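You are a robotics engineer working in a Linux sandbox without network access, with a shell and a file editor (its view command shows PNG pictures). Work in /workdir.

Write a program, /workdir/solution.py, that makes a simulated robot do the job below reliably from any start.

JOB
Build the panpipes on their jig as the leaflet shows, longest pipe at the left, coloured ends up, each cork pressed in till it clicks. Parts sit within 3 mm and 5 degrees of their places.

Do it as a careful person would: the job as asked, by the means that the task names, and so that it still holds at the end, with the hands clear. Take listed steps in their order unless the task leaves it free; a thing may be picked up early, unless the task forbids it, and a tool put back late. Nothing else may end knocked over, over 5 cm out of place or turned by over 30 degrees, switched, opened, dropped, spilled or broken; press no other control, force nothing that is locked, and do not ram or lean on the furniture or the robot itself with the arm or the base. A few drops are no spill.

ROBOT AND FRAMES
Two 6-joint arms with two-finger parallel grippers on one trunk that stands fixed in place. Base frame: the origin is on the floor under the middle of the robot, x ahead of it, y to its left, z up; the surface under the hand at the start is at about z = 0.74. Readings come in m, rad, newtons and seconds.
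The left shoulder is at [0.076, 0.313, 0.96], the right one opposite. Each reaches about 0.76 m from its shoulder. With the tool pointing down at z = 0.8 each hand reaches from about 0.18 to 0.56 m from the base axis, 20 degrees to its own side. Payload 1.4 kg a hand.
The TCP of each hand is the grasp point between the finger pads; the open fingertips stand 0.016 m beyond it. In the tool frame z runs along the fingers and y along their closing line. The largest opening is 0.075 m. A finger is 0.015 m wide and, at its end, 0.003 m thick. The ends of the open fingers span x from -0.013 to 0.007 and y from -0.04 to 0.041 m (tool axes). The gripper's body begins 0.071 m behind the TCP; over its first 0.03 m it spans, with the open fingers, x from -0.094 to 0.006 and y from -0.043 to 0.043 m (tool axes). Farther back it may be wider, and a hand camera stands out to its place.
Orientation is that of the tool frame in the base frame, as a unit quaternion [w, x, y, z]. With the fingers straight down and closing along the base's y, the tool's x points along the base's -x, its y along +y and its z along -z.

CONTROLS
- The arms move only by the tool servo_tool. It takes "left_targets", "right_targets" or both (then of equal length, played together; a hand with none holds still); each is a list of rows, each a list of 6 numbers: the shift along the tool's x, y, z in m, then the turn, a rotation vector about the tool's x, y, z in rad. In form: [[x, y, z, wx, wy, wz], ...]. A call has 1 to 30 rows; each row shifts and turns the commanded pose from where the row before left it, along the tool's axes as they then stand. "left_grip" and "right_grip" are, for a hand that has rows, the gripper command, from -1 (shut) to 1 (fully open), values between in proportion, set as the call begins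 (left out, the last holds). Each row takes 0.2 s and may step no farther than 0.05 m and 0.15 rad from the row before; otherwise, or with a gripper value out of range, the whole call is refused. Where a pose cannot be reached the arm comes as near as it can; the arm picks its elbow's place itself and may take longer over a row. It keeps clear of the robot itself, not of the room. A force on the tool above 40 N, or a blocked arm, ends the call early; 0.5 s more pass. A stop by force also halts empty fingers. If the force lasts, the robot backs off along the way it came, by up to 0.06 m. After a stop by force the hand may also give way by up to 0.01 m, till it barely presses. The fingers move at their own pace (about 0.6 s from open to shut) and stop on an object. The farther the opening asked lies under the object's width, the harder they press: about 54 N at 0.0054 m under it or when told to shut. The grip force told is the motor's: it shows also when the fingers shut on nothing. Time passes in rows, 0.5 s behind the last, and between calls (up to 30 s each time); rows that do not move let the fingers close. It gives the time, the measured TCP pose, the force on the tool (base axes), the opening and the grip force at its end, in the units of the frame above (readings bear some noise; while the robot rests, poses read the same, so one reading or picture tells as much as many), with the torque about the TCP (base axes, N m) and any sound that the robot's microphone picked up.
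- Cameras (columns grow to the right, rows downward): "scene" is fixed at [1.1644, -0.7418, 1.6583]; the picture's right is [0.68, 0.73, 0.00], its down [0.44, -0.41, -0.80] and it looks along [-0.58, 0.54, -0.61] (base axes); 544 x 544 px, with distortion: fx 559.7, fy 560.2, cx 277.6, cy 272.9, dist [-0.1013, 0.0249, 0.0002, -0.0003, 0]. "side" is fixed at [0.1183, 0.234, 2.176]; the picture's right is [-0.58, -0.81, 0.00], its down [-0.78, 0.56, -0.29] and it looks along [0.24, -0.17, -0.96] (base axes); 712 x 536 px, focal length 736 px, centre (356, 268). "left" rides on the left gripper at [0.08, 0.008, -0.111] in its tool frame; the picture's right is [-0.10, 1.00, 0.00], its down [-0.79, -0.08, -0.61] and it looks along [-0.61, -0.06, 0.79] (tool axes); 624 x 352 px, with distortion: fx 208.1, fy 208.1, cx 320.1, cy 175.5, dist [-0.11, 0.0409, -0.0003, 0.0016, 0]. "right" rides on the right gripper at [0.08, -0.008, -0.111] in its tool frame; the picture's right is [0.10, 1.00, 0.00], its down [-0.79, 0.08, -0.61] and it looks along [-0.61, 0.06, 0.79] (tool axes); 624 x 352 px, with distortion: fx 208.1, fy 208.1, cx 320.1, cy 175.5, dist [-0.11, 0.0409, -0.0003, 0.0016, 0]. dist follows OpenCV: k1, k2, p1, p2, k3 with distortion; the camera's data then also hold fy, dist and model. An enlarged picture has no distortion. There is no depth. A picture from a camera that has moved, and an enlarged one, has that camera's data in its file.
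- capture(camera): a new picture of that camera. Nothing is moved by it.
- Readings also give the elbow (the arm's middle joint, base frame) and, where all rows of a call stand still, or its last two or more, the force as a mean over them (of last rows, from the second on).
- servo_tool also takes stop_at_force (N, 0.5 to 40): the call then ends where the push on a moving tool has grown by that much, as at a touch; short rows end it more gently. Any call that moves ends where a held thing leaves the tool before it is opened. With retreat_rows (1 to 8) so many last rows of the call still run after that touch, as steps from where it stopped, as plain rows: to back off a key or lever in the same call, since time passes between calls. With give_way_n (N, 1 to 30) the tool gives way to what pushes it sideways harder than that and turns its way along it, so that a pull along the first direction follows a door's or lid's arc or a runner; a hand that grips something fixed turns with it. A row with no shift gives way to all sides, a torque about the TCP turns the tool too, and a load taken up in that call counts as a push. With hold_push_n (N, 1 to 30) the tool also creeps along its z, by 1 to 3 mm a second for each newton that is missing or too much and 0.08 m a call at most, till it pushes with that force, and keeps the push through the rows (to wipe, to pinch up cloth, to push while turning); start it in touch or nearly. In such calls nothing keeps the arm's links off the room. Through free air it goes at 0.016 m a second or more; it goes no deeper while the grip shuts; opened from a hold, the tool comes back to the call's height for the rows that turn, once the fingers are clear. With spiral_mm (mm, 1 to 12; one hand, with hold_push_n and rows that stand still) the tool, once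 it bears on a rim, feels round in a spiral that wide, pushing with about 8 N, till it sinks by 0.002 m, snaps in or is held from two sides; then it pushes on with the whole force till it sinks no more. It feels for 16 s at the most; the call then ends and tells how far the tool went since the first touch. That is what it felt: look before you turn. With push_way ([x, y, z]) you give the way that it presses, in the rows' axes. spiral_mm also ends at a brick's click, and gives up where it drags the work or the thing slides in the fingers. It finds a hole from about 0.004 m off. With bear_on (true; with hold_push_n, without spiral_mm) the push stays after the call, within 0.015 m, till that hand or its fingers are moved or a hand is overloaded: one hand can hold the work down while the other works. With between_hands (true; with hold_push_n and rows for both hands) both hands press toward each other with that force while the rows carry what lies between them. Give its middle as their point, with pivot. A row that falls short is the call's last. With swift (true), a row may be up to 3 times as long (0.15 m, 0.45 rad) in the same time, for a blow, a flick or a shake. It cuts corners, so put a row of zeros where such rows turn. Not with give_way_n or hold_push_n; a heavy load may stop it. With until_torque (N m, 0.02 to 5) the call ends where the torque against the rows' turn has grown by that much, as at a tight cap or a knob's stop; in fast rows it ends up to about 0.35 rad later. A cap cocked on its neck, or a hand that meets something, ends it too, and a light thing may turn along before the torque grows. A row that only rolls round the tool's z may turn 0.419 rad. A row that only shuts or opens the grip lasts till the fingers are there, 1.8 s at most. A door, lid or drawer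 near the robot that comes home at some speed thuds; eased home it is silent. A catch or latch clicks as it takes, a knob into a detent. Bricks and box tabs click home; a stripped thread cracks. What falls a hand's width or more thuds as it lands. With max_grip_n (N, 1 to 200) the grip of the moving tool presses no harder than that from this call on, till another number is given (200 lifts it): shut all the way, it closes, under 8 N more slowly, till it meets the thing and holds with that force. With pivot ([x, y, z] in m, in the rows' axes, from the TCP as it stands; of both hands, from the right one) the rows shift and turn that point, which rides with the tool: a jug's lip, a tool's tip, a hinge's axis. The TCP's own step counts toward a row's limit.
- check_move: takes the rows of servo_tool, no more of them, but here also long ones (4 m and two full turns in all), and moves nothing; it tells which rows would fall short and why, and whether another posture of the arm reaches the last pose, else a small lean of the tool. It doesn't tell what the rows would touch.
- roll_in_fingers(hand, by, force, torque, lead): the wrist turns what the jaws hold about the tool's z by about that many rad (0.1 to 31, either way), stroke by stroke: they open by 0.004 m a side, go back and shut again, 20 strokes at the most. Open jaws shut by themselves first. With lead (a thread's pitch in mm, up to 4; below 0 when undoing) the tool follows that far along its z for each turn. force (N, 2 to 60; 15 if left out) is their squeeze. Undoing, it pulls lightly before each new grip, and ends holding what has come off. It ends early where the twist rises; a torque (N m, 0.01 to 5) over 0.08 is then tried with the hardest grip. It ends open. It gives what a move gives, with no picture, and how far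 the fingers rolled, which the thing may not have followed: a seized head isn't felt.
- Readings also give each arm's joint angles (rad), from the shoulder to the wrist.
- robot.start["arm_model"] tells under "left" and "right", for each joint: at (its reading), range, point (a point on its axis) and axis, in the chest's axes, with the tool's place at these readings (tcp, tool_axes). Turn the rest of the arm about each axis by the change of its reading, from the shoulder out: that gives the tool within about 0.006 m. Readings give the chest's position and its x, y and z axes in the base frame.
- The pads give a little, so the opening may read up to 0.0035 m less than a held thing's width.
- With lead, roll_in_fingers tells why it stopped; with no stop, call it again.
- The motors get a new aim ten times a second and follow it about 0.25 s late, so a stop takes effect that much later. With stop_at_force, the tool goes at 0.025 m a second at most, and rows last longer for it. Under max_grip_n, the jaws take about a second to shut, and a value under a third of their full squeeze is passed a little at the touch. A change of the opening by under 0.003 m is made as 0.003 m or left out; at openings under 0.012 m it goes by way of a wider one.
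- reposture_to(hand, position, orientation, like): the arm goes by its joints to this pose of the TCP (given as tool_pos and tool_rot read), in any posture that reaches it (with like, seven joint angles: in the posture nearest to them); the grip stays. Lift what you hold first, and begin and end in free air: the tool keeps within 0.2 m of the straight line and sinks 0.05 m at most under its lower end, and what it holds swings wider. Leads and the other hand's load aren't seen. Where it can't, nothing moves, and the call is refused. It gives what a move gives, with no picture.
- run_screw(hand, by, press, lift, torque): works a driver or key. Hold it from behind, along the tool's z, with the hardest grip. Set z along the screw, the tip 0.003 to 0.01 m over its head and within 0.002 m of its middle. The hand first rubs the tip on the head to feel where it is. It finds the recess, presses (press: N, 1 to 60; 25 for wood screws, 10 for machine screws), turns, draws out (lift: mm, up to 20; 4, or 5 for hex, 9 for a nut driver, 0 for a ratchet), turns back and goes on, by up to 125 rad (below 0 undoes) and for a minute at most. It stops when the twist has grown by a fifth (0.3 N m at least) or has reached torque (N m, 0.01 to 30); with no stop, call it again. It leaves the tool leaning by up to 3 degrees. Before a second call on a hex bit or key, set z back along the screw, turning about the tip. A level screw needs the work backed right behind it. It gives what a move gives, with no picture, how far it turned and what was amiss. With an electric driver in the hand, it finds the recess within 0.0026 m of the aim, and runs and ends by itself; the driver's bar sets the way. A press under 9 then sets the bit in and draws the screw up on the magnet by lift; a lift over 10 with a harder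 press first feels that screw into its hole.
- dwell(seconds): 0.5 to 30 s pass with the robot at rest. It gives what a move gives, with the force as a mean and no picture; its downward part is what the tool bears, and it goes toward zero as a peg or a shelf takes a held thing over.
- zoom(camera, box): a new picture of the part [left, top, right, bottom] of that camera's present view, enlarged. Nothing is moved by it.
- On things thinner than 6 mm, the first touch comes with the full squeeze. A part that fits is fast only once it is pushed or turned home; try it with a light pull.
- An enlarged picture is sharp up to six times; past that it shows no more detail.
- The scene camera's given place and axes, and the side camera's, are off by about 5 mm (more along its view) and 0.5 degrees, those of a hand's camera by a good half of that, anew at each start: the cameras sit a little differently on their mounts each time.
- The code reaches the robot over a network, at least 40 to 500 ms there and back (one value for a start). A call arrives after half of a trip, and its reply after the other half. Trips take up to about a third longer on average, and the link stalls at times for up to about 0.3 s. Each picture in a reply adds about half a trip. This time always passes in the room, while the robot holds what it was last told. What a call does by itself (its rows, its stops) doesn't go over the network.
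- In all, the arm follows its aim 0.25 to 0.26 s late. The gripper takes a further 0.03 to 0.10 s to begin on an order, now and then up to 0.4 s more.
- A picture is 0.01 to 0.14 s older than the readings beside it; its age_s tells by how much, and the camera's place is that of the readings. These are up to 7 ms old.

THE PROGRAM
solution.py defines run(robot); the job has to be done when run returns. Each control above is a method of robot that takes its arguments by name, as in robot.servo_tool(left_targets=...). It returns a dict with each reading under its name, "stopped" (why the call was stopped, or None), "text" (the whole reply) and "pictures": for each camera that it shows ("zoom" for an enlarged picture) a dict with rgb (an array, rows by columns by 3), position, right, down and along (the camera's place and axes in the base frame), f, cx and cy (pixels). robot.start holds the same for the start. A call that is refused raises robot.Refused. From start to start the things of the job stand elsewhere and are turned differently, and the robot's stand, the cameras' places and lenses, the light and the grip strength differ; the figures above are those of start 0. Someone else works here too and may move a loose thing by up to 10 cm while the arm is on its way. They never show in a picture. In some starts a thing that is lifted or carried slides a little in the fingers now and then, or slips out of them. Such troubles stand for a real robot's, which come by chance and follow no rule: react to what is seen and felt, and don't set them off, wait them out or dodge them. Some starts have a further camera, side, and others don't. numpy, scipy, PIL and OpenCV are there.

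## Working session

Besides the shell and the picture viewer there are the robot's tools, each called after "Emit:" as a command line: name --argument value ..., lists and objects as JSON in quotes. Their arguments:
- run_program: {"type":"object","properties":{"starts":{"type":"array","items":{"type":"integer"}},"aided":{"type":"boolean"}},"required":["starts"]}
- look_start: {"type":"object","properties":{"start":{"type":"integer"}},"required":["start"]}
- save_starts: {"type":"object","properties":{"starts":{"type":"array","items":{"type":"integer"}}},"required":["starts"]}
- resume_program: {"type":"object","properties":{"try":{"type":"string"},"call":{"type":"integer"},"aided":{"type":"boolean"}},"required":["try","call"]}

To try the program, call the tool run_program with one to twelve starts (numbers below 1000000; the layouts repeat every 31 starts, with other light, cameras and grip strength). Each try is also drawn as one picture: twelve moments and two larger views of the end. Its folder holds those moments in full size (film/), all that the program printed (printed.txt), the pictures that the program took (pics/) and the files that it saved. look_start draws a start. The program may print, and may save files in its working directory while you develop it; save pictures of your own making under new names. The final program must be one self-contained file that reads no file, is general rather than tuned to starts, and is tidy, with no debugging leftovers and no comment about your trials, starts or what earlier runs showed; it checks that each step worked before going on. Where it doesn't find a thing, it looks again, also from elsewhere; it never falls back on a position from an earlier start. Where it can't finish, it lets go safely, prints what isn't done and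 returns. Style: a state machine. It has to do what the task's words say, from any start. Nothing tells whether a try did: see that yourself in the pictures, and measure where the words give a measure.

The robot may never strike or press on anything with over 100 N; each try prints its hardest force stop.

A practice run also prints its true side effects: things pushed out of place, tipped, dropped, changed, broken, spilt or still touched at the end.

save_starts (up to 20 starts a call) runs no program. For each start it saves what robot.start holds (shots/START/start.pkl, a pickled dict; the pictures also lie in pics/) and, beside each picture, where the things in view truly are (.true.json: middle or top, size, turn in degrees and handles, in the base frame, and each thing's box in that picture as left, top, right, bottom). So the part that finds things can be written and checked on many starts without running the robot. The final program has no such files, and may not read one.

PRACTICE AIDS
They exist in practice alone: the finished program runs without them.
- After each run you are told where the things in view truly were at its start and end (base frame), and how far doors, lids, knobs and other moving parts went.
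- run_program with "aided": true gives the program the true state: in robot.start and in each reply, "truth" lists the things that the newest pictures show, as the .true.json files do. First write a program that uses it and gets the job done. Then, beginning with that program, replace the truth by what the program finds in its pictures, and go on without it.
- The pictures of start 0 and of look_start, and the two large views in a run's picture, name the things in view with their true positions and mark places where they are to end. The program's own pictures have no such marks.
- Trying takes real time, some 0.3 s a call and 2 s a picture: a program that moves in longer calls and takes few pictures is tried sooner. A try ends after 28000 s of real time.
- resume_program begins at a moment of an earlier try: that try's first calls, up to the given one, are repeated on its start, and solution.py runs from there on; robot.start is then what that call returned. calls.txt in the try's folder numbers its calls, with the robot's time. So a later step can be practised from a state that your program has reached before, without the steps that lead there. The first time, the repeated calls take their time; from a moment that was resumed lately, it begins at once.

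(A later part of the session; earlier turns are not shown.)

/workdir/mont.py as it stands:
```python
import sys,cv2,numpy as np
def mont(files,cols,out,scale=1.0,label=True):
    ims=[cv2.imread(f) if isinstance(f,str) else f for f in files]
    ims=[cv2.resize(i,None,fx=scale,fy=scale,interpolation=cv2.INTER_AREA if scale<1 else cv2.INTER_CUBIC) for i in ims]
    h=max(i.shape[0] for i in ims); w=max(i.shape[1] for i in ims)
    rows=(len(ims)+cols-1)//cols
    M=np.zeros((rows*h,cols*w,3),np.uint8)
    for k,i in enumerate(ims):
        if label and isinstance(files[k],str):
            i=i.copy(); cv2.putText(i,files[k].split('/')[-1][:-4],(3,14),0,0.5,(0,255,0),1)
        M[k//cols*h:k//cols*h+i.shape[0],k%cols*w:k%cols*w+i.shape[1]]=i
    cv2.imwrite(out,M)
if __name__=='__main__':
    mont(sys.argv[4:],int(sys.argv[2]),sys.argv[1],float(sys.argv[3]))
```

```bash
cd /workdir; cat src/60_planning.py src/base0.py dev.py plantest.py
```

```text
# ---------------------------------------------------------------- clearance and paths

FAR = 0.03
TRAVEL_MARGIN = 0.014


class Space:
    """The free space of one arm, with its fingers gap mm apart and, maybe, a load (shape, pose in the tool)."""

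    def __init__(self, hand, bodies, gap, load=None):
        self.hand, self.bodies = hand, [(s, inv(T)) for s, T in bodies]
        on_tool = np.vstack([hand_shape(gap).balls, CAMERA_STALK.balls])
        self.own = len(on_tool)
        if load:
            on_tool = np.vstack([on_tool, np.c_[apply(load[1], load[0].balls[:, :3]), load[0].balls[:, 3]]])
        slack = 0.035 * np.maximum(np.linalg.norm(on_tool[:, :3] - EZ * TIP * MM, axis=1) - 0.02, 0)
        slack[self.own:] *= 0.3
        self.groups = [(6, on_tool[:, :3])] + [(j, s.balls[:, :3]) for j, s in LINKS.items() if j > 1]
        self.radii = np.concatenate([on_tool[:, 3] + slack] + [s.balls[:, 3] + 0.008 for j, s in LINKS.items() if j > 1])

    def clearance(self, qs):
        """For each row of joint angles: the least distance from the table and the bodies, up to FAR."""
        frames = link_poses(self.hand, qs)
        centres = np.concatenate([apply(frames[j], points) for j, points in self.groups], 1).astype(np.float32)
        gaps = centres[..., 2] - TABLE - self.radii
        for shape, back in self.bodies:
            corners = apply(inv(back), shape.corners())
            reach = (self.radii + FAR)[:, None]
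            rows, balls = np.nonzero(((centres > corners.min(0) - reach) & (centres < corners.max(0) + reach)).all(-1))
            if len(rows):
                distance = shape.distance(apply(back, centres[rows, balls])) - self.radii[balls]
                gaps[rows, balls] = np.minimum(gaps[rows, balls], distance)
        return np.minimum(gaps.min(1), FAR)

    def cost(self, poses, rises, wanted=0.004, least=0.0008):
        """How awkward each tool pose is, with the way straight up from it; infinite where it can't be done."""
        lifted = np.repeat(poses[None], len(rises), 0)
        lifted[..., 2, 3] += np.array(rises)[:, None]
        qs, room = joint_angles(self.hand, lifted)
        room = room.min(0)
        cost = np.where(room > 2.5 * DEG, 3 * np.maximum(1 - room / (14 * DEG), 0) ** 2, np.inf)
        cost += 4 * np.maximum(np.abs(qs[0, :, 4]) - 55 * DEG, 0)
        free = np.full(len(poses), FAR)
        for level in qs:
            index = np.flatnonzero(np.isfinite(cost) & (free > least))
            if len(index):
                free[index] = np.minimum(free[index], self.clearance(level[index]))
        return np.where(free > least, cost + 4 * np.maximum(1 - free / wanted, 0) ** 2, np.inf)

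    def path(self, start, goal):
        """Joint-space corners of a free way from start to goal, or None. Near its ends it may pass closer."""
        ends = np.array([start, goal])
        end_points = link_poses(self.hand, ends)[6][:, :3, 3]
        end_free = self.clearance(ends)

        def free_share(a, b):
            shares = np.linspace(0, 1, int(np.abs(b - a).max() / 0.02) + 2)[1:]
            qs = a + shares[:, None] * (b - a)
            away = np.linalg.norm(link_poses(self.hand, qs)[6][:, None, :3, 3] - end_points, axis=-1)
            needed = np.minimum((end_free - 0.001 + 0.15 * away).min(1), TRAVEL_MARGIN)
            blocked = np.flatnonzero(self.clearance(qs) < needed)
            return 1.0 if not len(blocked) else 0.8 * shares[blocked[0]] - 0.8 * shares[0]

        corners = [start, goal] if free_share(start, goal) == 1 else self._grow_trees(start, goal, free_share)
        for _ in range(2 if corners and len(corners) > 2 else 0):
            dense = [a + (b - a) * t for a, b in zip(corners, corners[1:]) for t in (0, 1 / 3, 2 / 3)] + [corners[-1]]
            corners, k = [dense[0]], 0
            while k < len(dense) - 1:
                k = next(j for j in range(len(dense) - 1, k, -1) if j == k + 1 or free_share(dense[k], dense[j]) == 1)
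                corners.append(dense[k])
        return corners

    def _grow_trees(self, start, goal, free_share):
        rng = np.random.default_rng(1)
        trees = [[[start]], [[goal]]]
        low, high = np.minimum(JOINT_LOW + 0.05, np.minimum(start, goal)), np.maximum(JOINT_HIGH - 0.05, np.maximum(start, goal))

        def grow(tree, target):
            branch = min(tree, key=lambda b: norm((b[-1] - target) * [1, 1, 0.8, 0.5, 0.4, 0.3]))
            share = free_share(branch[-1], target)
            if share > 0:
                tree.append(branch + [branch[-1] + share * (target - branch[-1])])
            return share

        for turn in range(500):
            mine, other = trees[turn % 2], trees[1 - turn % 2]
            raised = np.array([0, -0.5, 0.15, 0, 0, 0]) * rng.random()
            target = start + (goal - start) * rng.uniform(-0.1, 1.1, 6) + raised + rng.normal(size=6) * (0.1 + turn / 500)
            if grow(mine, np.clip(target, low, high)) > 0 and grow(other, mine[-1][-1]) == 1:
                return trees[0][-1] + trees[1][-1][-2::-1]
        return None


# ---------------------------------------------------------------- parts and their grips

TIP_CORNERS = np.array([[FINGER_FRONT, 0, TIP], [FINGER_BACK, 0, TIP]])


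def tip_grip(tilt, point, overlap, reach):
    """The tool's pose on a part: the fingertips go overlap mm below the point and reach mm beyond it."""
    R = tool_rotation(0, tilt * DEG)
    corners = TIP_CORNERS @ R.T
    side = 1 if tilt >= 0 else -1
    offset = [side * (reach - (side * corners[:, 0]).max()), 0, -overlap - corners[:, 2].min()]
    return pose(R, (np.array(point) + offset) * MM)


class Part(Thing):
    """A thing to be built in. It has grips (tool pose, price), turns that leave it alike, and a seat on the jig."""

    def __init__(self, name, shape, width, grips, turns, seat, entry):
        super().__init__(name, shape)
        self.width, self.turns, self.seat, self.entry = width, turns, seat, entry * MM
        self.grips = np.array([grip for grip, _ in grips])
        self.prices = np.array([price for _, price in grips])


ROUND_TURNS = spins(EZ, np.arange(36) * 10 * DEG)


def new_band(name, shape, height, entry):
    grips = [(spins(EZ, np.pi / 2) @ tip_grip(tilt, (along, 0, 0), 5, 6), abs(along) / 80 + abs(tilt - 10) / 80)
             for along in (-68, -50, -25, 0, 25, 50, 68) for tilt in (-30, -15, 0, 15, 25, 35, 45)]
    seat = shift(EZ * (height + BAND_HEIGHT / 2) * MM)
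    return Part(name, shape, BAND_WIDTH, grips, spins(EZ, [0, np.pi]), seat, entry)


def new_pipe(k):
    length = PIPE_LENGTHS[k]
    grips = [(tip_grip(tilt, (0, 0, length), overlap, 6.3), price + abs(tilt) / 90)
             for tilt in (-60, -45, -30, -15, 0, 15, 30, 45, 60) for overlap, price in ((13, 0.7), (20, 0.0))]
    seat = shift(np.array([0, peg_offset(k), JIG_TOP]) * MM)
    return Part(f"pipe {k + 1}", PIPES[k], 2 * PIPE_RADIUS, grips, ROUND_TURNS, seat, PEG_TOP - JIG_TOP)


def new_cork():
    grips = [(tip_grip(tilt, (0, 0, CORK_HEAD), 11.5 - max(-tilt - 45, 0) / 10, 6.0), abs(tilt) / 90)
             for tilt in (-70, -60, -50, -45, -30, -15, 0, 15, 30, 45, 55, 65, 75, 90)]
    return Part("cork", CORK, 2 * PIPE_RADIUS, grips, ROUND_TURNS, None, CORK_STEM)


def grip_costs(space, part, T, grips, rises, **how):
    """For each grip on the part at pose T: the least cost, and the tool pose that has it."""
    poses = T @ part.turns[None] @ grips[:, None]
    costs = space.cost(poses.reshape(-1, 4, 4), rises, **how).reshape(poses.shape[:2])
    return costs.min(1), poses[np.arange(len(grips)), costs.argmin(1)]
import time
import numpy as np, cv2, pickle
from scipy.spatial.transform import Rotation as Rot
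np.set_printoptions(precision=4,suppress=True,linewidth=200)
def rotvec(v): return cv2.Rodrigues(np.asarray(v,float))[0]
def logrot(R): return Rot.from_matrix(R).as_rotvec()
def pose(R=np.eye(3),p=(0,0,0)):
    T=np.eye(4); T[:3,:3]=R; T[:3,3]=p; return T
def inv(T): return pose(T[:3,:3].T,-T[:3,:3].T@T[:3,3])
def unit(v): v=np.asarray(v,float); return v/np.linalg.norm(v)
def Rx(a): return rotvec([a,0,0])
def Ry(a): return rotvec([0,a,0])
def Rz(a): return rotvec([0,0,a])
def read_pose(r,h):
    w,x,y,z=r[h+'_tool_rot']
    return pose(Rot.from_quat([x,y,z,w]).as_matrix(),r[h+'_tool_pos'])
DOWN=np.diag([-1.,1,-1])
def tool_rot(az,tilt=0,side=0):
    return Rz(np.radians(az))@Rx(np.radians(side))@Ry(-np.radians(tilt))@DOWN
BASE={'left':np.array([0.06,0.3,0.96]),'right':np.array([0.06,-0.3,0.96])}
L1,L2,A2=0.264,np.hypot(0.245,0.06),np.arctan2(0.06,0.245)
FLAT=np.array([[0,0,1.],[0,1,0],[-1,0,0]])
LO=np.array([-2.58,-1.53,0.035,-1.535,-1.535,-2.059]); HI=np.array([2.58,2.059,2.85,1.535,1.535,2.059])
def fk(h,a):
    R1=Rz(a[0]); p=BASE[h]+R1@[0.02,0,0]
    R=R1@Ry(a[1]); p=p+R@[0,0,L1]
    R=R@Ry(a[2]-np.pi/2); p=p+R@[0.245,0,0.06]
    R=R@Ry(a[3]); p=p+R@[0.074,0,0]
    R=R@Rz(a[4])@Rx(a[5])@FLAT
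    return pose(R,p+R@[0.044,0,0.1663])
def ik(h,T):
    R=T[:3,:3]; W=T[:3,3]-R@[0.044,0,0.1663]-BASE[h]
    a1=np.arctan2(W[1],W[0]); M=Rz(-a1)@R@FLAT.T
    a5=np.arcsin(np.clip(M[1,0],-1,1)); pitch=np.arctan2(-M[2,0],M[0,0]); a6=np.arctan2(-M[1,2],M[1,1])
    r=np.hypot(W[0],W[1])-0.02-0.074*np.cos(pitch); z=W[2]+0.074*np.sin(pitch)
    d=np.hypot(r,z); c=(d*d-L1*L1-L2*L2)/(2*L1*L2)
    if abs(c)>1: return None
    b=np.arccos(c); a2=np.arctan2(r,z)-np.arctan2(L2*np.sin(b),L1+L2*c); a3=b+A2
    a=np.array([a1,a2,a3,pitch-a2-a3+np.pi/2,a5,a6])
    return a if np.all(a>LO) and np.all(a<HI) else None
def joints(r,h):
    q=np.array(r[h+'_joint angles'])[[0,1,3,4,5,6]]; s=1 if h=='right' else -1
    return np.array([s*q[0],q[1],q[2],q[3],-s*(q[4]-np.pi/2),s*q[5]])
CAM={h:pose(np.array([unit(r),unit(d),unit(a)]).T,p) for h,p,r,d,a in (('left',[0.08,0.008,-0.111],[-0.1,1,0],[-0.79,-0.08,-0.61],[-0.61,-0.06,0.79]),('right',[0.08,-0.008,-0.111],[0.1,1,0],[-0.79,0.08,-0.61],[-0.61,0.06,0.79]))}
def project(pic,P):
    P=np.asarray(P,float)
    d=P-np.asarray(pic['position'])
    z=d@np.asarray(pic['along']); x=d@np.asarray(pic['right'])/z; y=d@np.asarray(pic['down'])/z
    if 'dist' in pic:
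        k1,k2,p1,p2,k3=pic['dist']; r2=x*x+y*y; g=1+k1*r2+k2*r2*r2+k3*r2**3
        x,y=x*g+2*p1*x*y+p2*(r2+2*x*x),y*g+p1*(r2+2*y*y)+2*p2*x*y
    return np.stack([pic['cx']+pic['f']*x,pic['cy']+pic.get('fy',pic['f'])*y],-1)
class Bot:
    def __init__(s,robot):
        s.robot=robot; s.r=robot.start; s.log=[]; s.n=0; s.start=robot.start
    def T(s,h): return read_pose(s.r,h)
    def servo(s,h,rows,grip=None,**k):
        if grip is not None: k[h+'_grip']=float(grip)
        s.r=s.robot.servo_tool(**{h+'_targets':[[float(x) for x in r] for r in rows]},**k)
        if s.r['stopped']: print('STOP',s.r['stopped'])
        return s.r
    def play(s,h,Ts,**k):
        C=s.T(h); rows=[]
        for T in Ts:
            D=inv(C)@T; rows.append(np.r_[D[:3,3],logrot(D[:3,:3])]); C=T
        for i in range(0,len(rows),30):
            s.servo(h,rows[i:i+30],**k)
            if s.r['stopped']: break
    def jmove(s,h,T,step=0.04,**k):
        a=ik(h,s.T(h)); b=ik(h,T)
        if a is None: a=joints(s.r,h)
        assert b is not None,'unreachable'
        n=1
        while True:
            Ts=[fk(h,a+(b-a)*t) for t in np.linspace(0,1,n+1)]
            if all(np.linalg.norm((inv(A)@B)[:3,3])<step and np.linalg.norm(logrot((inv(A)@B)[:3,:3]))<step*3 for A,B in zip(Ts,Ts[1:])): break
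            n+=1
        s.play(h,Ts[1:],**k)
    def line(s,h,T,step=0.02,**k):
        A=s.T(h); w=logrot(A[:3,:3].T@T[:3,:3]); d=T[:3,3]-A[:3,3]
        n=int(max(np.linalg.norm(d)/step,np.linalg.norm(w)/(step*3)))+1
        s.play(h,[pose(A[:3,:3]@rotvec(w*t),A[:3,3]+d*t) for t in np.arange(1,n+1)/n],**k)
    def keep(s,p,cam,tag):
        s.n+=1
        s.log.append(dict(n=s.n,cam=cam,tag=tag,pic={a:b for a,b in p.items() if a!='rgb'},r={a:b for a,b in s.r.items() if a not in('pictures','arm_model')}))
        pickle.dump(s.log,open('log.pkl','wb'))
        return p
    def cap(s,cam,tag=''): return s.keep(s.robot.capture(camera=cam)['pictures'][cam],cam,tag)
    def zoom(s,cam,box,tag=''): return s.keep(s.robot.zoom(camera=cam,box=[int(b) for b in box])['pictures']['zoom'],cam,tag)
    def zoom_at(s,cam,P,k,tag=''):
        p=dict(s.start['pictures'][cam])
        if cam in CAM:
            C=s.T(cam)@CAM[cam]; p.update(position=C[:3,3],right=C[:3,0],down=C[:3,1],along=C[:3,2])
        H,W=p['rgb'].shape[:2]; u,v=project(p,P); w,hh=W/k/2,H/k/2
        u=np.clip(u,w,W-w); v=np.clip(v,hh,H-hh)
        return s.zoom(cam,[u-w,v-hh,u+w,v+hh],tag)
import glob,json,pickle,os,sys,time
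for f in sorted(glob.glob('/workdir/src/[0-9]*.py')):
    if int(os.path.basename(f)[:2])<90: exec(compile(open(f).read(),f,'exec'))
from mont import mont
np.set_printoptions(precision=3,suppress=True,linewidth=200)
def loadpic(png):
    p=json.load(open(png[:-4]+'.json')); p['rgb']=cv2.imread(png)[:,:,::-1].copy(); return p
def runpics(run):
    fs=[f for f in sorted(glob.glob(f'/workdir/runs/{run}/pics/*.png'),key=lambda f:int(os.path.basename(f).split('_')[0])) if not os.path.basename(f).startswith('000')]
    return fs
def draw(view,items,k=1,text=None):
    im=cv2.resize(view.rgb[:,:,::-1].copy(),None,fx=k,fy=k,interpolation=cv2.INTER_CUBIC)
    cols=[(0,255,0),(255,0,255),(255,255,0),(0,255,255),(255,0,0),(0,0,255)]
    for j,(s,T) in enumerate(items):
        o=Outline(view,s,T,[x for i,x in enumerate(items) if i!=j],limit=3000)
        for p in o.pixels:
            q=np.round((p+0.5)*k-0.5).astype(int); im[q[1],q[0]]=cols[j%6]
            if k>1: im[q[1]:q[1]+2,q[0]:q[0]+2]=cols[j%6]
    if text: cv2.putText(im,text,(3,14),0,0.5,(255,255,255),3); cv2.putText(im,text,(3,14),0,0.5,(0,0,0),1)
    return im
def ray(v,u,w):
    return v.pose[:3,3], unit(v.pose[:3,:3]@[(u-v.centre[0])/v.f,(w-v.centre[1])/v.fy,1])
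def tri(*rs):
    A=sum(np.eye(3)-np.outer(d,d) for o,d in rs); b=sum((np.eye(3)-np.outer(d,d))@o for o,d in rs); return np.linalg.solve(A,b)
from ba import *
lay=pickle.load(open('v/lay.pkl','rb'))
def lying(x,y,yaw):  # stem toward yaw
    return flat_pose(x,y,TABLE+0.009,yaw)@spins(EY,-np.pi/2)@shift([0,0,-0.002])
def desc(T):
    z=T[:3,2]; return f"h{yaw_of(np.cross(T[:3,1],EZ))/DEG:.0f}/t{np.arccos(-z[2])/DEG:.0f}"
for s in range(int(sys.argv[1]),int(sys.argv[2])):
    t0=time.time()
    tr={json.dumps(t['centre']):t for c in glob.glob(f'shots/{s}/pics/*.true.json') for t in json.load(open(c))['things']}.values()
    J=lay[s]['jig']; J=flat_pose(*J[:2,3],TABLE,0); S=lay[s]['stand']; S=flat_pose(*S[:2,3],TABLE,yaw_of(S[:3,0])); B=lay[s]['block']; B=flat_pose(*B[:2,3],TABLE,yaw_of(B[:3,0]))
    W={'jig':(JIG,J),'stand':(STAND,S),'block':(BLOCK,B),'trunk':(TRUNK,np.eye(4))}
    parts={'plain':new_band('plain',PLAIN_BAND,30,20),'strap':new_band('strap',STRAP_BAND,62,130)}
    for k in range(8): parts[k]=new_pipe(k); W[k]=(PIPES[k],S@shift(np.r_[STAND_PEGS[k],12]*MM))
    n=0
    for t in tr:
        if 'band' in t['name']: nm=t['name'][:5]; W[nm]=(parts[nm].shape,flat_pose(*t['centre'],(t['yaw']+90)*DEG))
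        if 'cork' in t['name']:
            W[f'c{n}']=(CORK,lying(*t['centre'][:2],t['yaw']*DEG) if t['tilt']>45 else flat_pose(*t['centre'][:2],0.758,0)); parts[f'c{n}']=new_cork(); n+=1
    out=[]
    for key in ['plain',3,2,1,0,4,5,6,7,'strap']+[f'c{i}' for i in range(n)]:
        p=parts[key]; others=[v for k,v in W.items() if k!=key]; best=(np.inf,''); cp=cq=np.inf
        if p.seat is None: k=[0,2,4,5,6,7,1,3][int(key[1:])]; p.seat=shift(np.array([0,peg_offset(k),20+PIPE_LENGTHS[k]+3])*MM)
        for h in HANDS:
            a,A=grip_costs(Space(h,others,p.width+9),p,W[key][1],p.grips,(0,0.02,0.045))
            b,Bp=grip_costs(Space(h,others,p.width+5),p,J@p.seat,p.grips,(0,p.entry/2,p.entry+0.02))
            c=a+b+p.prices; i=c.argmin(); cp=min(cp,a.min()); cq=min(cq,b.min())
            if c[i]<best[0]: best=(c[i],f'{h[0]}{desc(A[i])}>{desc(Bp[i])}')
        if best[0]>3 or len(sys.argv)>3: out.append(f'{key}:{best[0]:.1f} {best[1]} ({cp:.1f},{cq:.1f})'+(f' @{W[key][1][:2,3]}' if cp>5 else ''))
        W[key]=(p.shape,J@p.seat)
    print(s,round(time.time()-t0),' | '.join(out),flush=True)
```

View /workdir/start0/pics/000_scene.png

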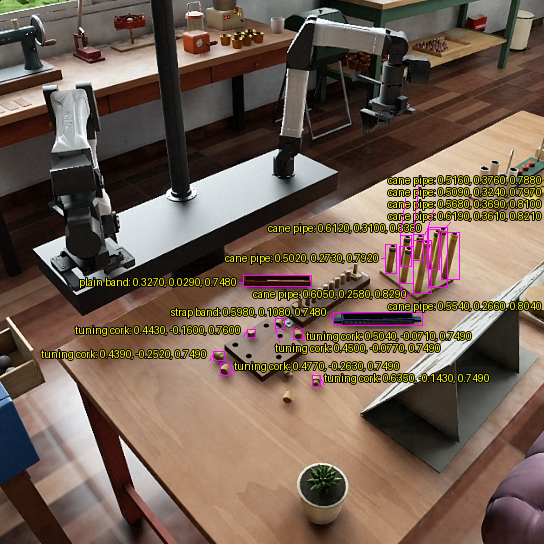

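View /workdir/start0/pics/000_side.png

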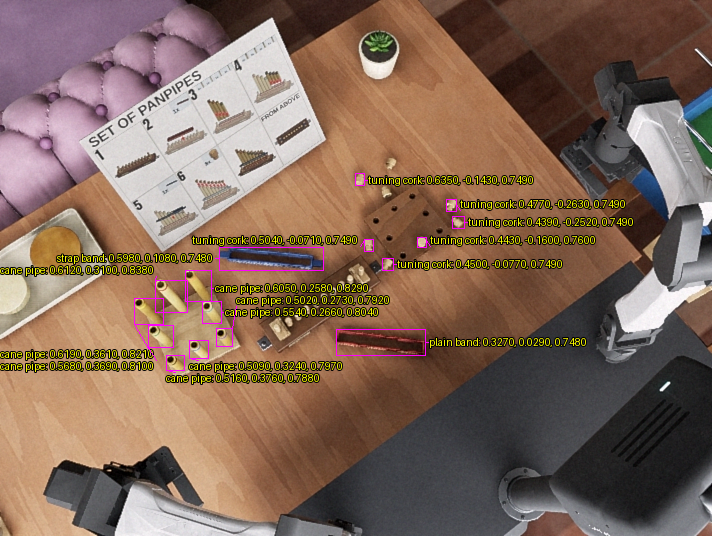

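```bash
cd /workdir; ls runs/*/pics | head -150; ls v | head -80; cat v/truth.txt | head -30
```

```text
runs/003_start0/pics:
000_left.json
000_left.png
000_right.json
000_right.png
000_scene.json
000_scene.png
000_side.json
000_side.png
001_zoom.json
001_zoom.png
002_zoom.json
002_zoom.png
003_zoom.json
003_zoom.png
004_zoom.json
004_zoom.png
005_zoom.json
005_zoom.png
006_zoom.json
006_zoom.png
007_zoom.json
007_zoom.png
008_zoom.json
008_zoom.png
009_zoom.json
009_zoom.png
010_zoom.json
010_zoom.png
011_zoom.json
011_zoom.png
012_zoom.json
012_zoom.png
013_zoom.json
013_zoom.png

runs/004_start5/pics:
000_left.json
000_left.png
000_right.json
000_right.png
000_scene.json
000_scene.png
000_side.json
000_side.png

runs/005_start0/pics:
000_left.json
000_left.png
000_right.json
000_right.png
000_scene.json
000_scene.png
000_side.json
000_side.png
063_right.json
063_right.png
065_zoom.json
065_zoom.png
066_zoom.json
066_zoom.png

runs/006_start0/pics:
000_left.json
000_left.png
000_right.json
000_right.png
000_scene.json
000_scene.png
000_side.json
000_side.png
005_zoom.json
005_zoom.png
008_zoom.json
008_zoom.png
011_zoom.json
011_zoom.png
015_zoom.json
015_zoom.png
018_zoom.json
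018_zoom.png
022_zoom.json
022_zoom.png
025_zoom.json
025_zoom.png
029_zoom.json
029_zoom.png
035_zoom.json
035_zoom.png
038_zoom.json
038_zoom.png
042_zoom.json
042_zoom.png
045_zoom.json
045_zoom.png
049_zoom.json
049_zoom.png
055_zoom.json
055_zoom.png
056_zoom.json
056_zoom.png
058_zoom.json
058_zoom.png
059_zoom.json
059_zoom.png
062_zoom.json
062_zoom.png
063_zoom.json
063_zoom.png
065_zoom.json
065_zoom.png
066_zoom.json
066_zoom.png
068_zoom.json
068_zoom.png
069_zoom.json
069_zoom.png
072_zoom.json
072_zoom.png
073_zoom.json
073_zoom.png
075_zoom.json
075_zoom.png
076_zoom.json
076_zoom.png

runs/007_start0/pics:
000_left.json
000_left.png
000_right.json
000_right.png
000_scene.json
000_scene.png
000_side.json
000_side.png
005_zoom.json
005_zoom.png
007_zoom.json
007_zoom.png
010_zoom.json
010_zoom.png
012_zoom.json
012_zoom.png
015_zoom.json
015_zoom.png
017_zoom.json
017_zoom.png
019_zoom.json
019_zoom.png
021_zoom.json
a.png
b.png
c.png
d1.pkl
d2.pkl
lay.pkl
lay0.pkl
lay16.pkl
o1.txt
o2.txt
truth.txt
START 0 ['side', 'scene', 'right', 'left']
    cane pipe [0.502, 0.273, 0.792] [0.018, 0.018, 0.081] -98.0 0 [0.752, 0.833] {}
    cane pipe [0.509, 0.324, 0.797] [0.018, 0.018, 0.09] -98.0 0 [0.752, 0.842] {}
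    cane pipe [0.516, 0.376, 0.788] [0.018, 0.018, 0.073] -98.0 0 [0.752, 0.825] {}
    cane pipe [0.554, 0.266, 0.804] [0.018, 0.018, 0.105] -98.0 0 [0.752, 0.857] {}
    cane pipe [0.568, 0.369, 0.81] [0.018, 0.018, 0.117] -98.0 0 [0.752, 0.869] {}
    cane pipe [0.605, 0.258, 0.829] [0.018, 0.018, 0.154] -98.0 0 [0.752, 0.906] {}
    cane pipe [0.612, 0.31, 0.838] [0.018, 0.018, 0.172] -98.0 0 [0.752, 0.924] {}
    cane pipe [0.619, 0.361, 0.821] [0.018, 0.018, 0.138] -98.0 0 [0.752, 0.89] {}
    plain band [0.327, 0.029, 0.748] [0.174, 0.027, 0.016] 47.0 0 [0.74, 0.756] {}
    strap band [0.598, 0.108, 0.748] [0.214, 0.027, 0.016] -131.0 0 [0.74, 0.756] {}
    tuning cork [0.439, -0.252, 0.749] [0.018, 0.018, 0.022] 9.0 90 [0.74, 0.758] {}
    tuning cork [0.443, -0.16, 0.76] [0.018, 0.018, 0.022] -90.0 0 [0.749, 0.771] {}
    tuning cork [0.45, -0.077, 0.749] [0.018, 0.018, 0.022] 116.0 90 [0.74, 0.758] {}
    tuning cork [0.477, -0.263, 0.749] [0.018, 0.018, 0.022] 122.0 90 [0.74, 0.758] {}
    tuning cork [0.504, -0.071, 0.749] [0.018, 0.018, 0.022] 151.0 90 [0.74, 0.758] {}
    tuning cork [0.635, -0.143, 0.749] [0.018, 0.018, 0.022] -48.0 90 [0.74, 0.758] {}
START 1 ['side', 'scene', 'right', 'left']
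    cane pipe [0.438, 0.296, 0.788] [0.018, 0.018, 0.073] -87.0 0 [0.752, 0.825] {}
    cane pipe [0.44, 0.244, 0.797] [0.018, 0.018, 0.09] -87.0 0 [0.752, 0.842] {}
    cane pipe [0.443, 0.192, 0.792] [0.018, 0.018, 0.081] -87.0 0 [0.752, 0.833] {}
    cane pipe [0.49, 0.299, 0.81] [0.018, 0.018, 0.117] -87.0 0 [0.752, 0.869] {}
    cane pipe [0.495, 0.195, 0.804] [0.018, 0.018, 0.105] -87.0 0 [0.752, 0.857] {}
    cane pipe [0.542, 0.302, 0.821] [0.018, 0.018, 0.138] -87.0 0 [0.752, 0.89] {}
    cane pipe [0.544, 0.25, 0.838] [0.018, 0.018, 0.172] -87.0 0 [0.752, 0.924] {}
    cane pipe [0.547, 0.198, 0.829] [0.018, 0.018, 0.154] -87.0 0 [0.752, 0.906] {}
    plain band [0.288, -0.011, 0.748] [0.174, 0.027, 0.016] 68.0 0 [0.74, 0.756] {}
    strap band [0.596, 0.03, 0.748] [0.214, 0.027, 0.016] 92.0 0 [0.74, 0.756] {}
    tuning cork [0.394, -0.245, 0.749] [0.018, 0.018, 0.022] -131.0 90 [0.74, 0.758] {}
    tuning cork [0.395, -0.163, 0.749] [0.018, 0.018, 0.022] 5.0 90 [0.739, 0.759] {}
```

```bash
cd /workdir; python3 mont.py v/a.png 2 1.0 runs/006_start0/pics/0{05,15,35,49}_zoom.png runs/007_start0/pics/0{05,12}_zoom.png; ls runs/003_start0/pics | wc -l; python3 mont.py v/b.png 3 0.8 runs/003_start0/pics/00{1,2,3,4,5,6}_zoom.png
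```

```text
34
```

View /workdir/v/a.png

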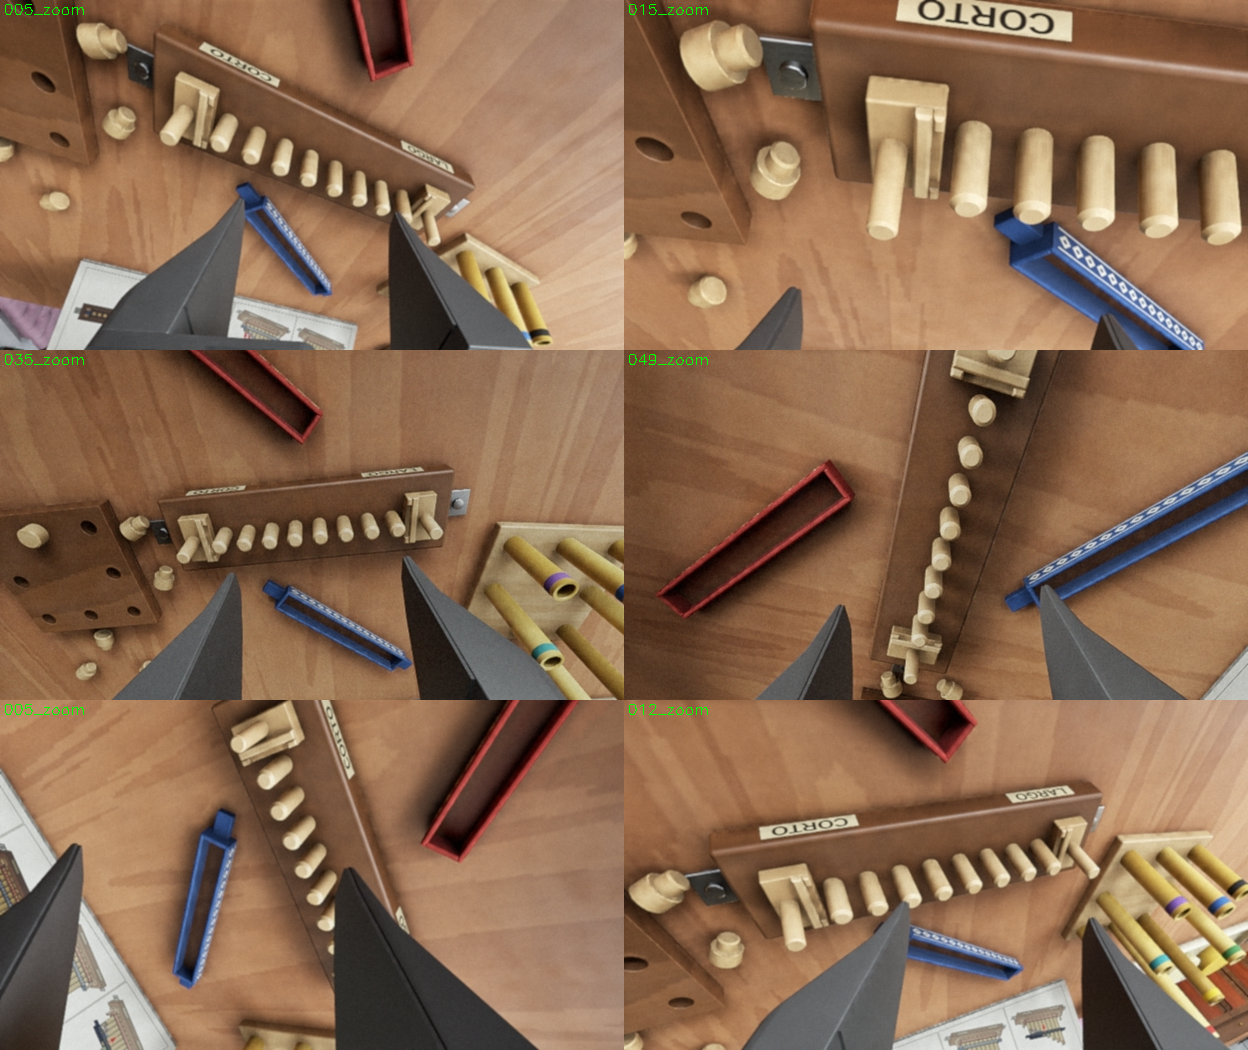

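View /workdir/v/b.png

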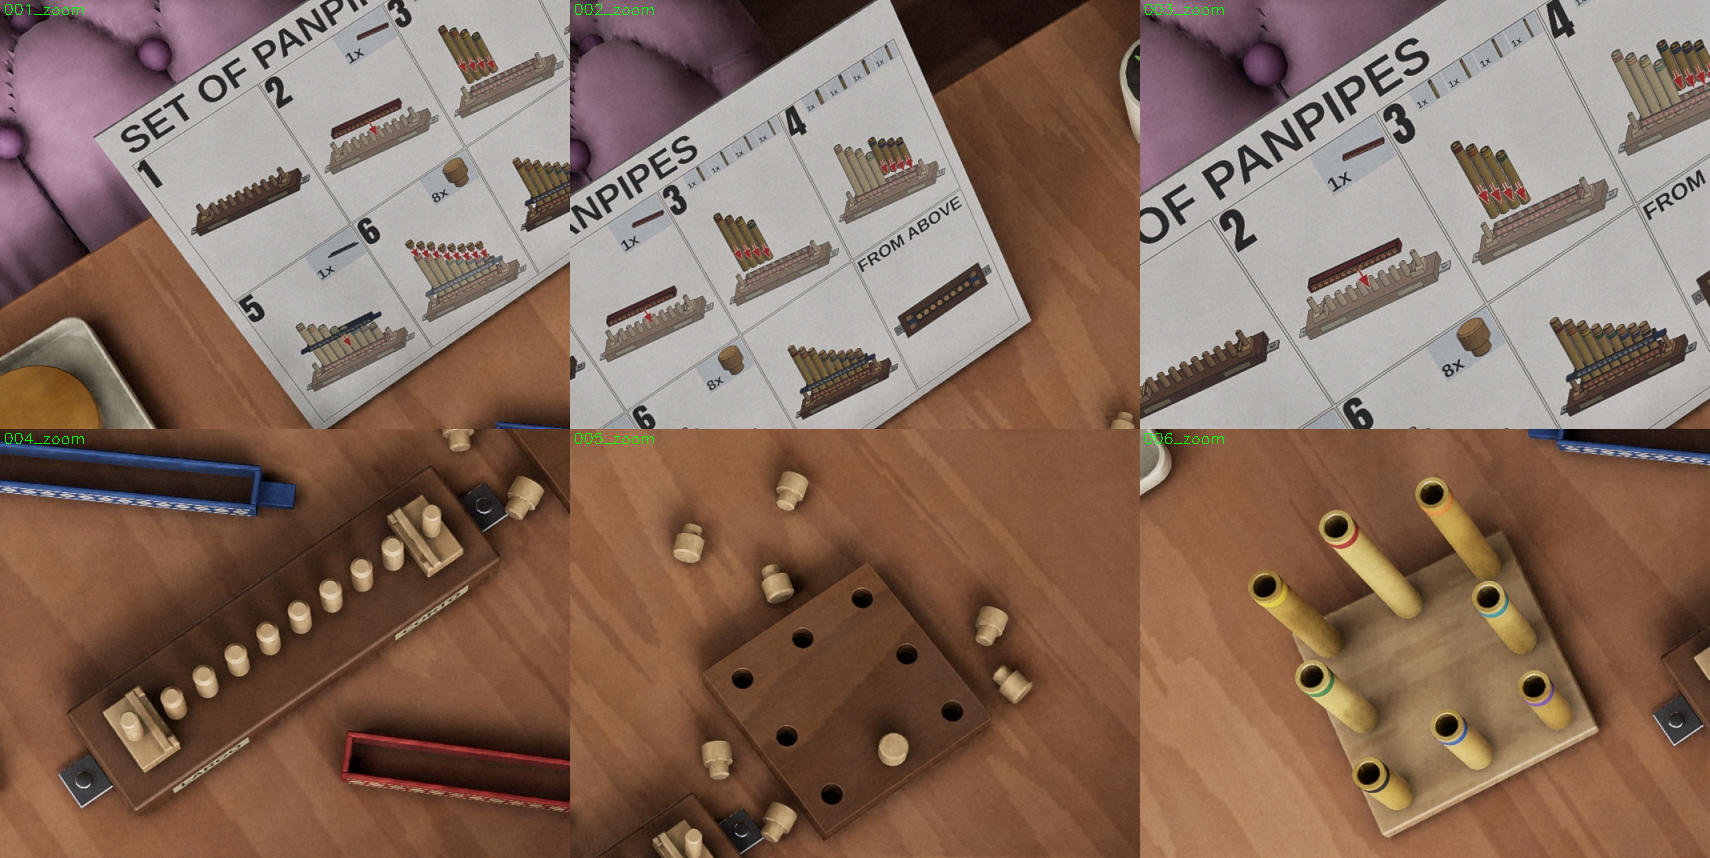

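```bash
cd /workdir; cat runs/006_start0/pics/005_zoom.json; echo; cat runs/006_start0/pics/000_left.json; echo; head -c 1500 runs/007_start0/calls.txt; ls runs/007_start0; cat exp.py | head -40; cat mont.py
```

```text
{"position": [0.3292, 0.0291, 0.9526], "right": [-0.4274, 0.9038, -0.0261], "down": [0.5404, 0.2785, 0.794], "along": [0.7248, 0.3253, -0.6074], "f": 288.9, "cx": 313.9, "cy": 249.9, "age_s": 0.025}
{"position": [0.1623, 0.4896, 1.1305], "right": [0.0969, 0.9953, 0.0062], "down": [0.7857, -0.0803, 0.6134], "along": [0.611, -0.0545, -0.7897], "f": 208.1, "cx": 320.1, "cy": 175.5, "fy": 208.1, "dist": [-0.11, 0.0409, -0.0003, 0.0016, 0], "model": "radial", "age_s": 0.049}
log.pkl
pics
printed.txt
solution.py
def run(robot):
    b=Bot(robot)
    Z=[[0]*6]*3
    for h,s in (('left',1),('right',-1)):
        T=b.T(h); T[2,3]=max(T[2,3],1.03)
        if ik(h,T) is not None: b.line(h,T)
        b.jmove(h,pose(tool_rot(-8*s,19),[0.30,0.04+0.17*s,1.12])); b.servo(h,Z)
    for h,s in (('left',1),('right',-1)):
        b.zoom(h,[160,0,472,176],'survey')
    b.zoom_at('right',np.array([0.5,-0.17,0.75]),3.5,'corks')
import sys,cv2,numpy as np
def mont(files,cols,out,scale=1.0,label=True):
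    ims=[cv2.imread(f) if isinstance(f,str) else f for f in files]
    ims=[cv2.resize(i,None,fx=scale,fy=scale,interpolation=cv2.INTER_AREA if scale<1 else cv2.INTER_CUBIC) for i in ims]
    h=max(i.shape[0] for i in ims); w=max(i.shape[1] for i in ims)
    rows=(len(ims)+cols-1)//cols
    M=np.zeros((rows*h,cols*w,3),np.uint8)
    for k,i in enumerate(ims):
        if label and isinstance(files[k],str):
            i=i.copy(); cv2.putText(i,files[k].split('/')[-1][:-4],(3,14),0,0.5,(0,255,0),1)
        M[k//cols*h:k//cols*h+i.shape[0],k%cols*w:k%cols*w+i.shape[1]]=i
    cv2.imwrite(out,M)
if __name__=='__main__':
    mont(sys.argv[4:],int(sys.argv[2]),sys.argv[1],float(sys.argv[3]))head: cannot open 'runs/007_start0/calls.txt' for reading: No such file or directory
```

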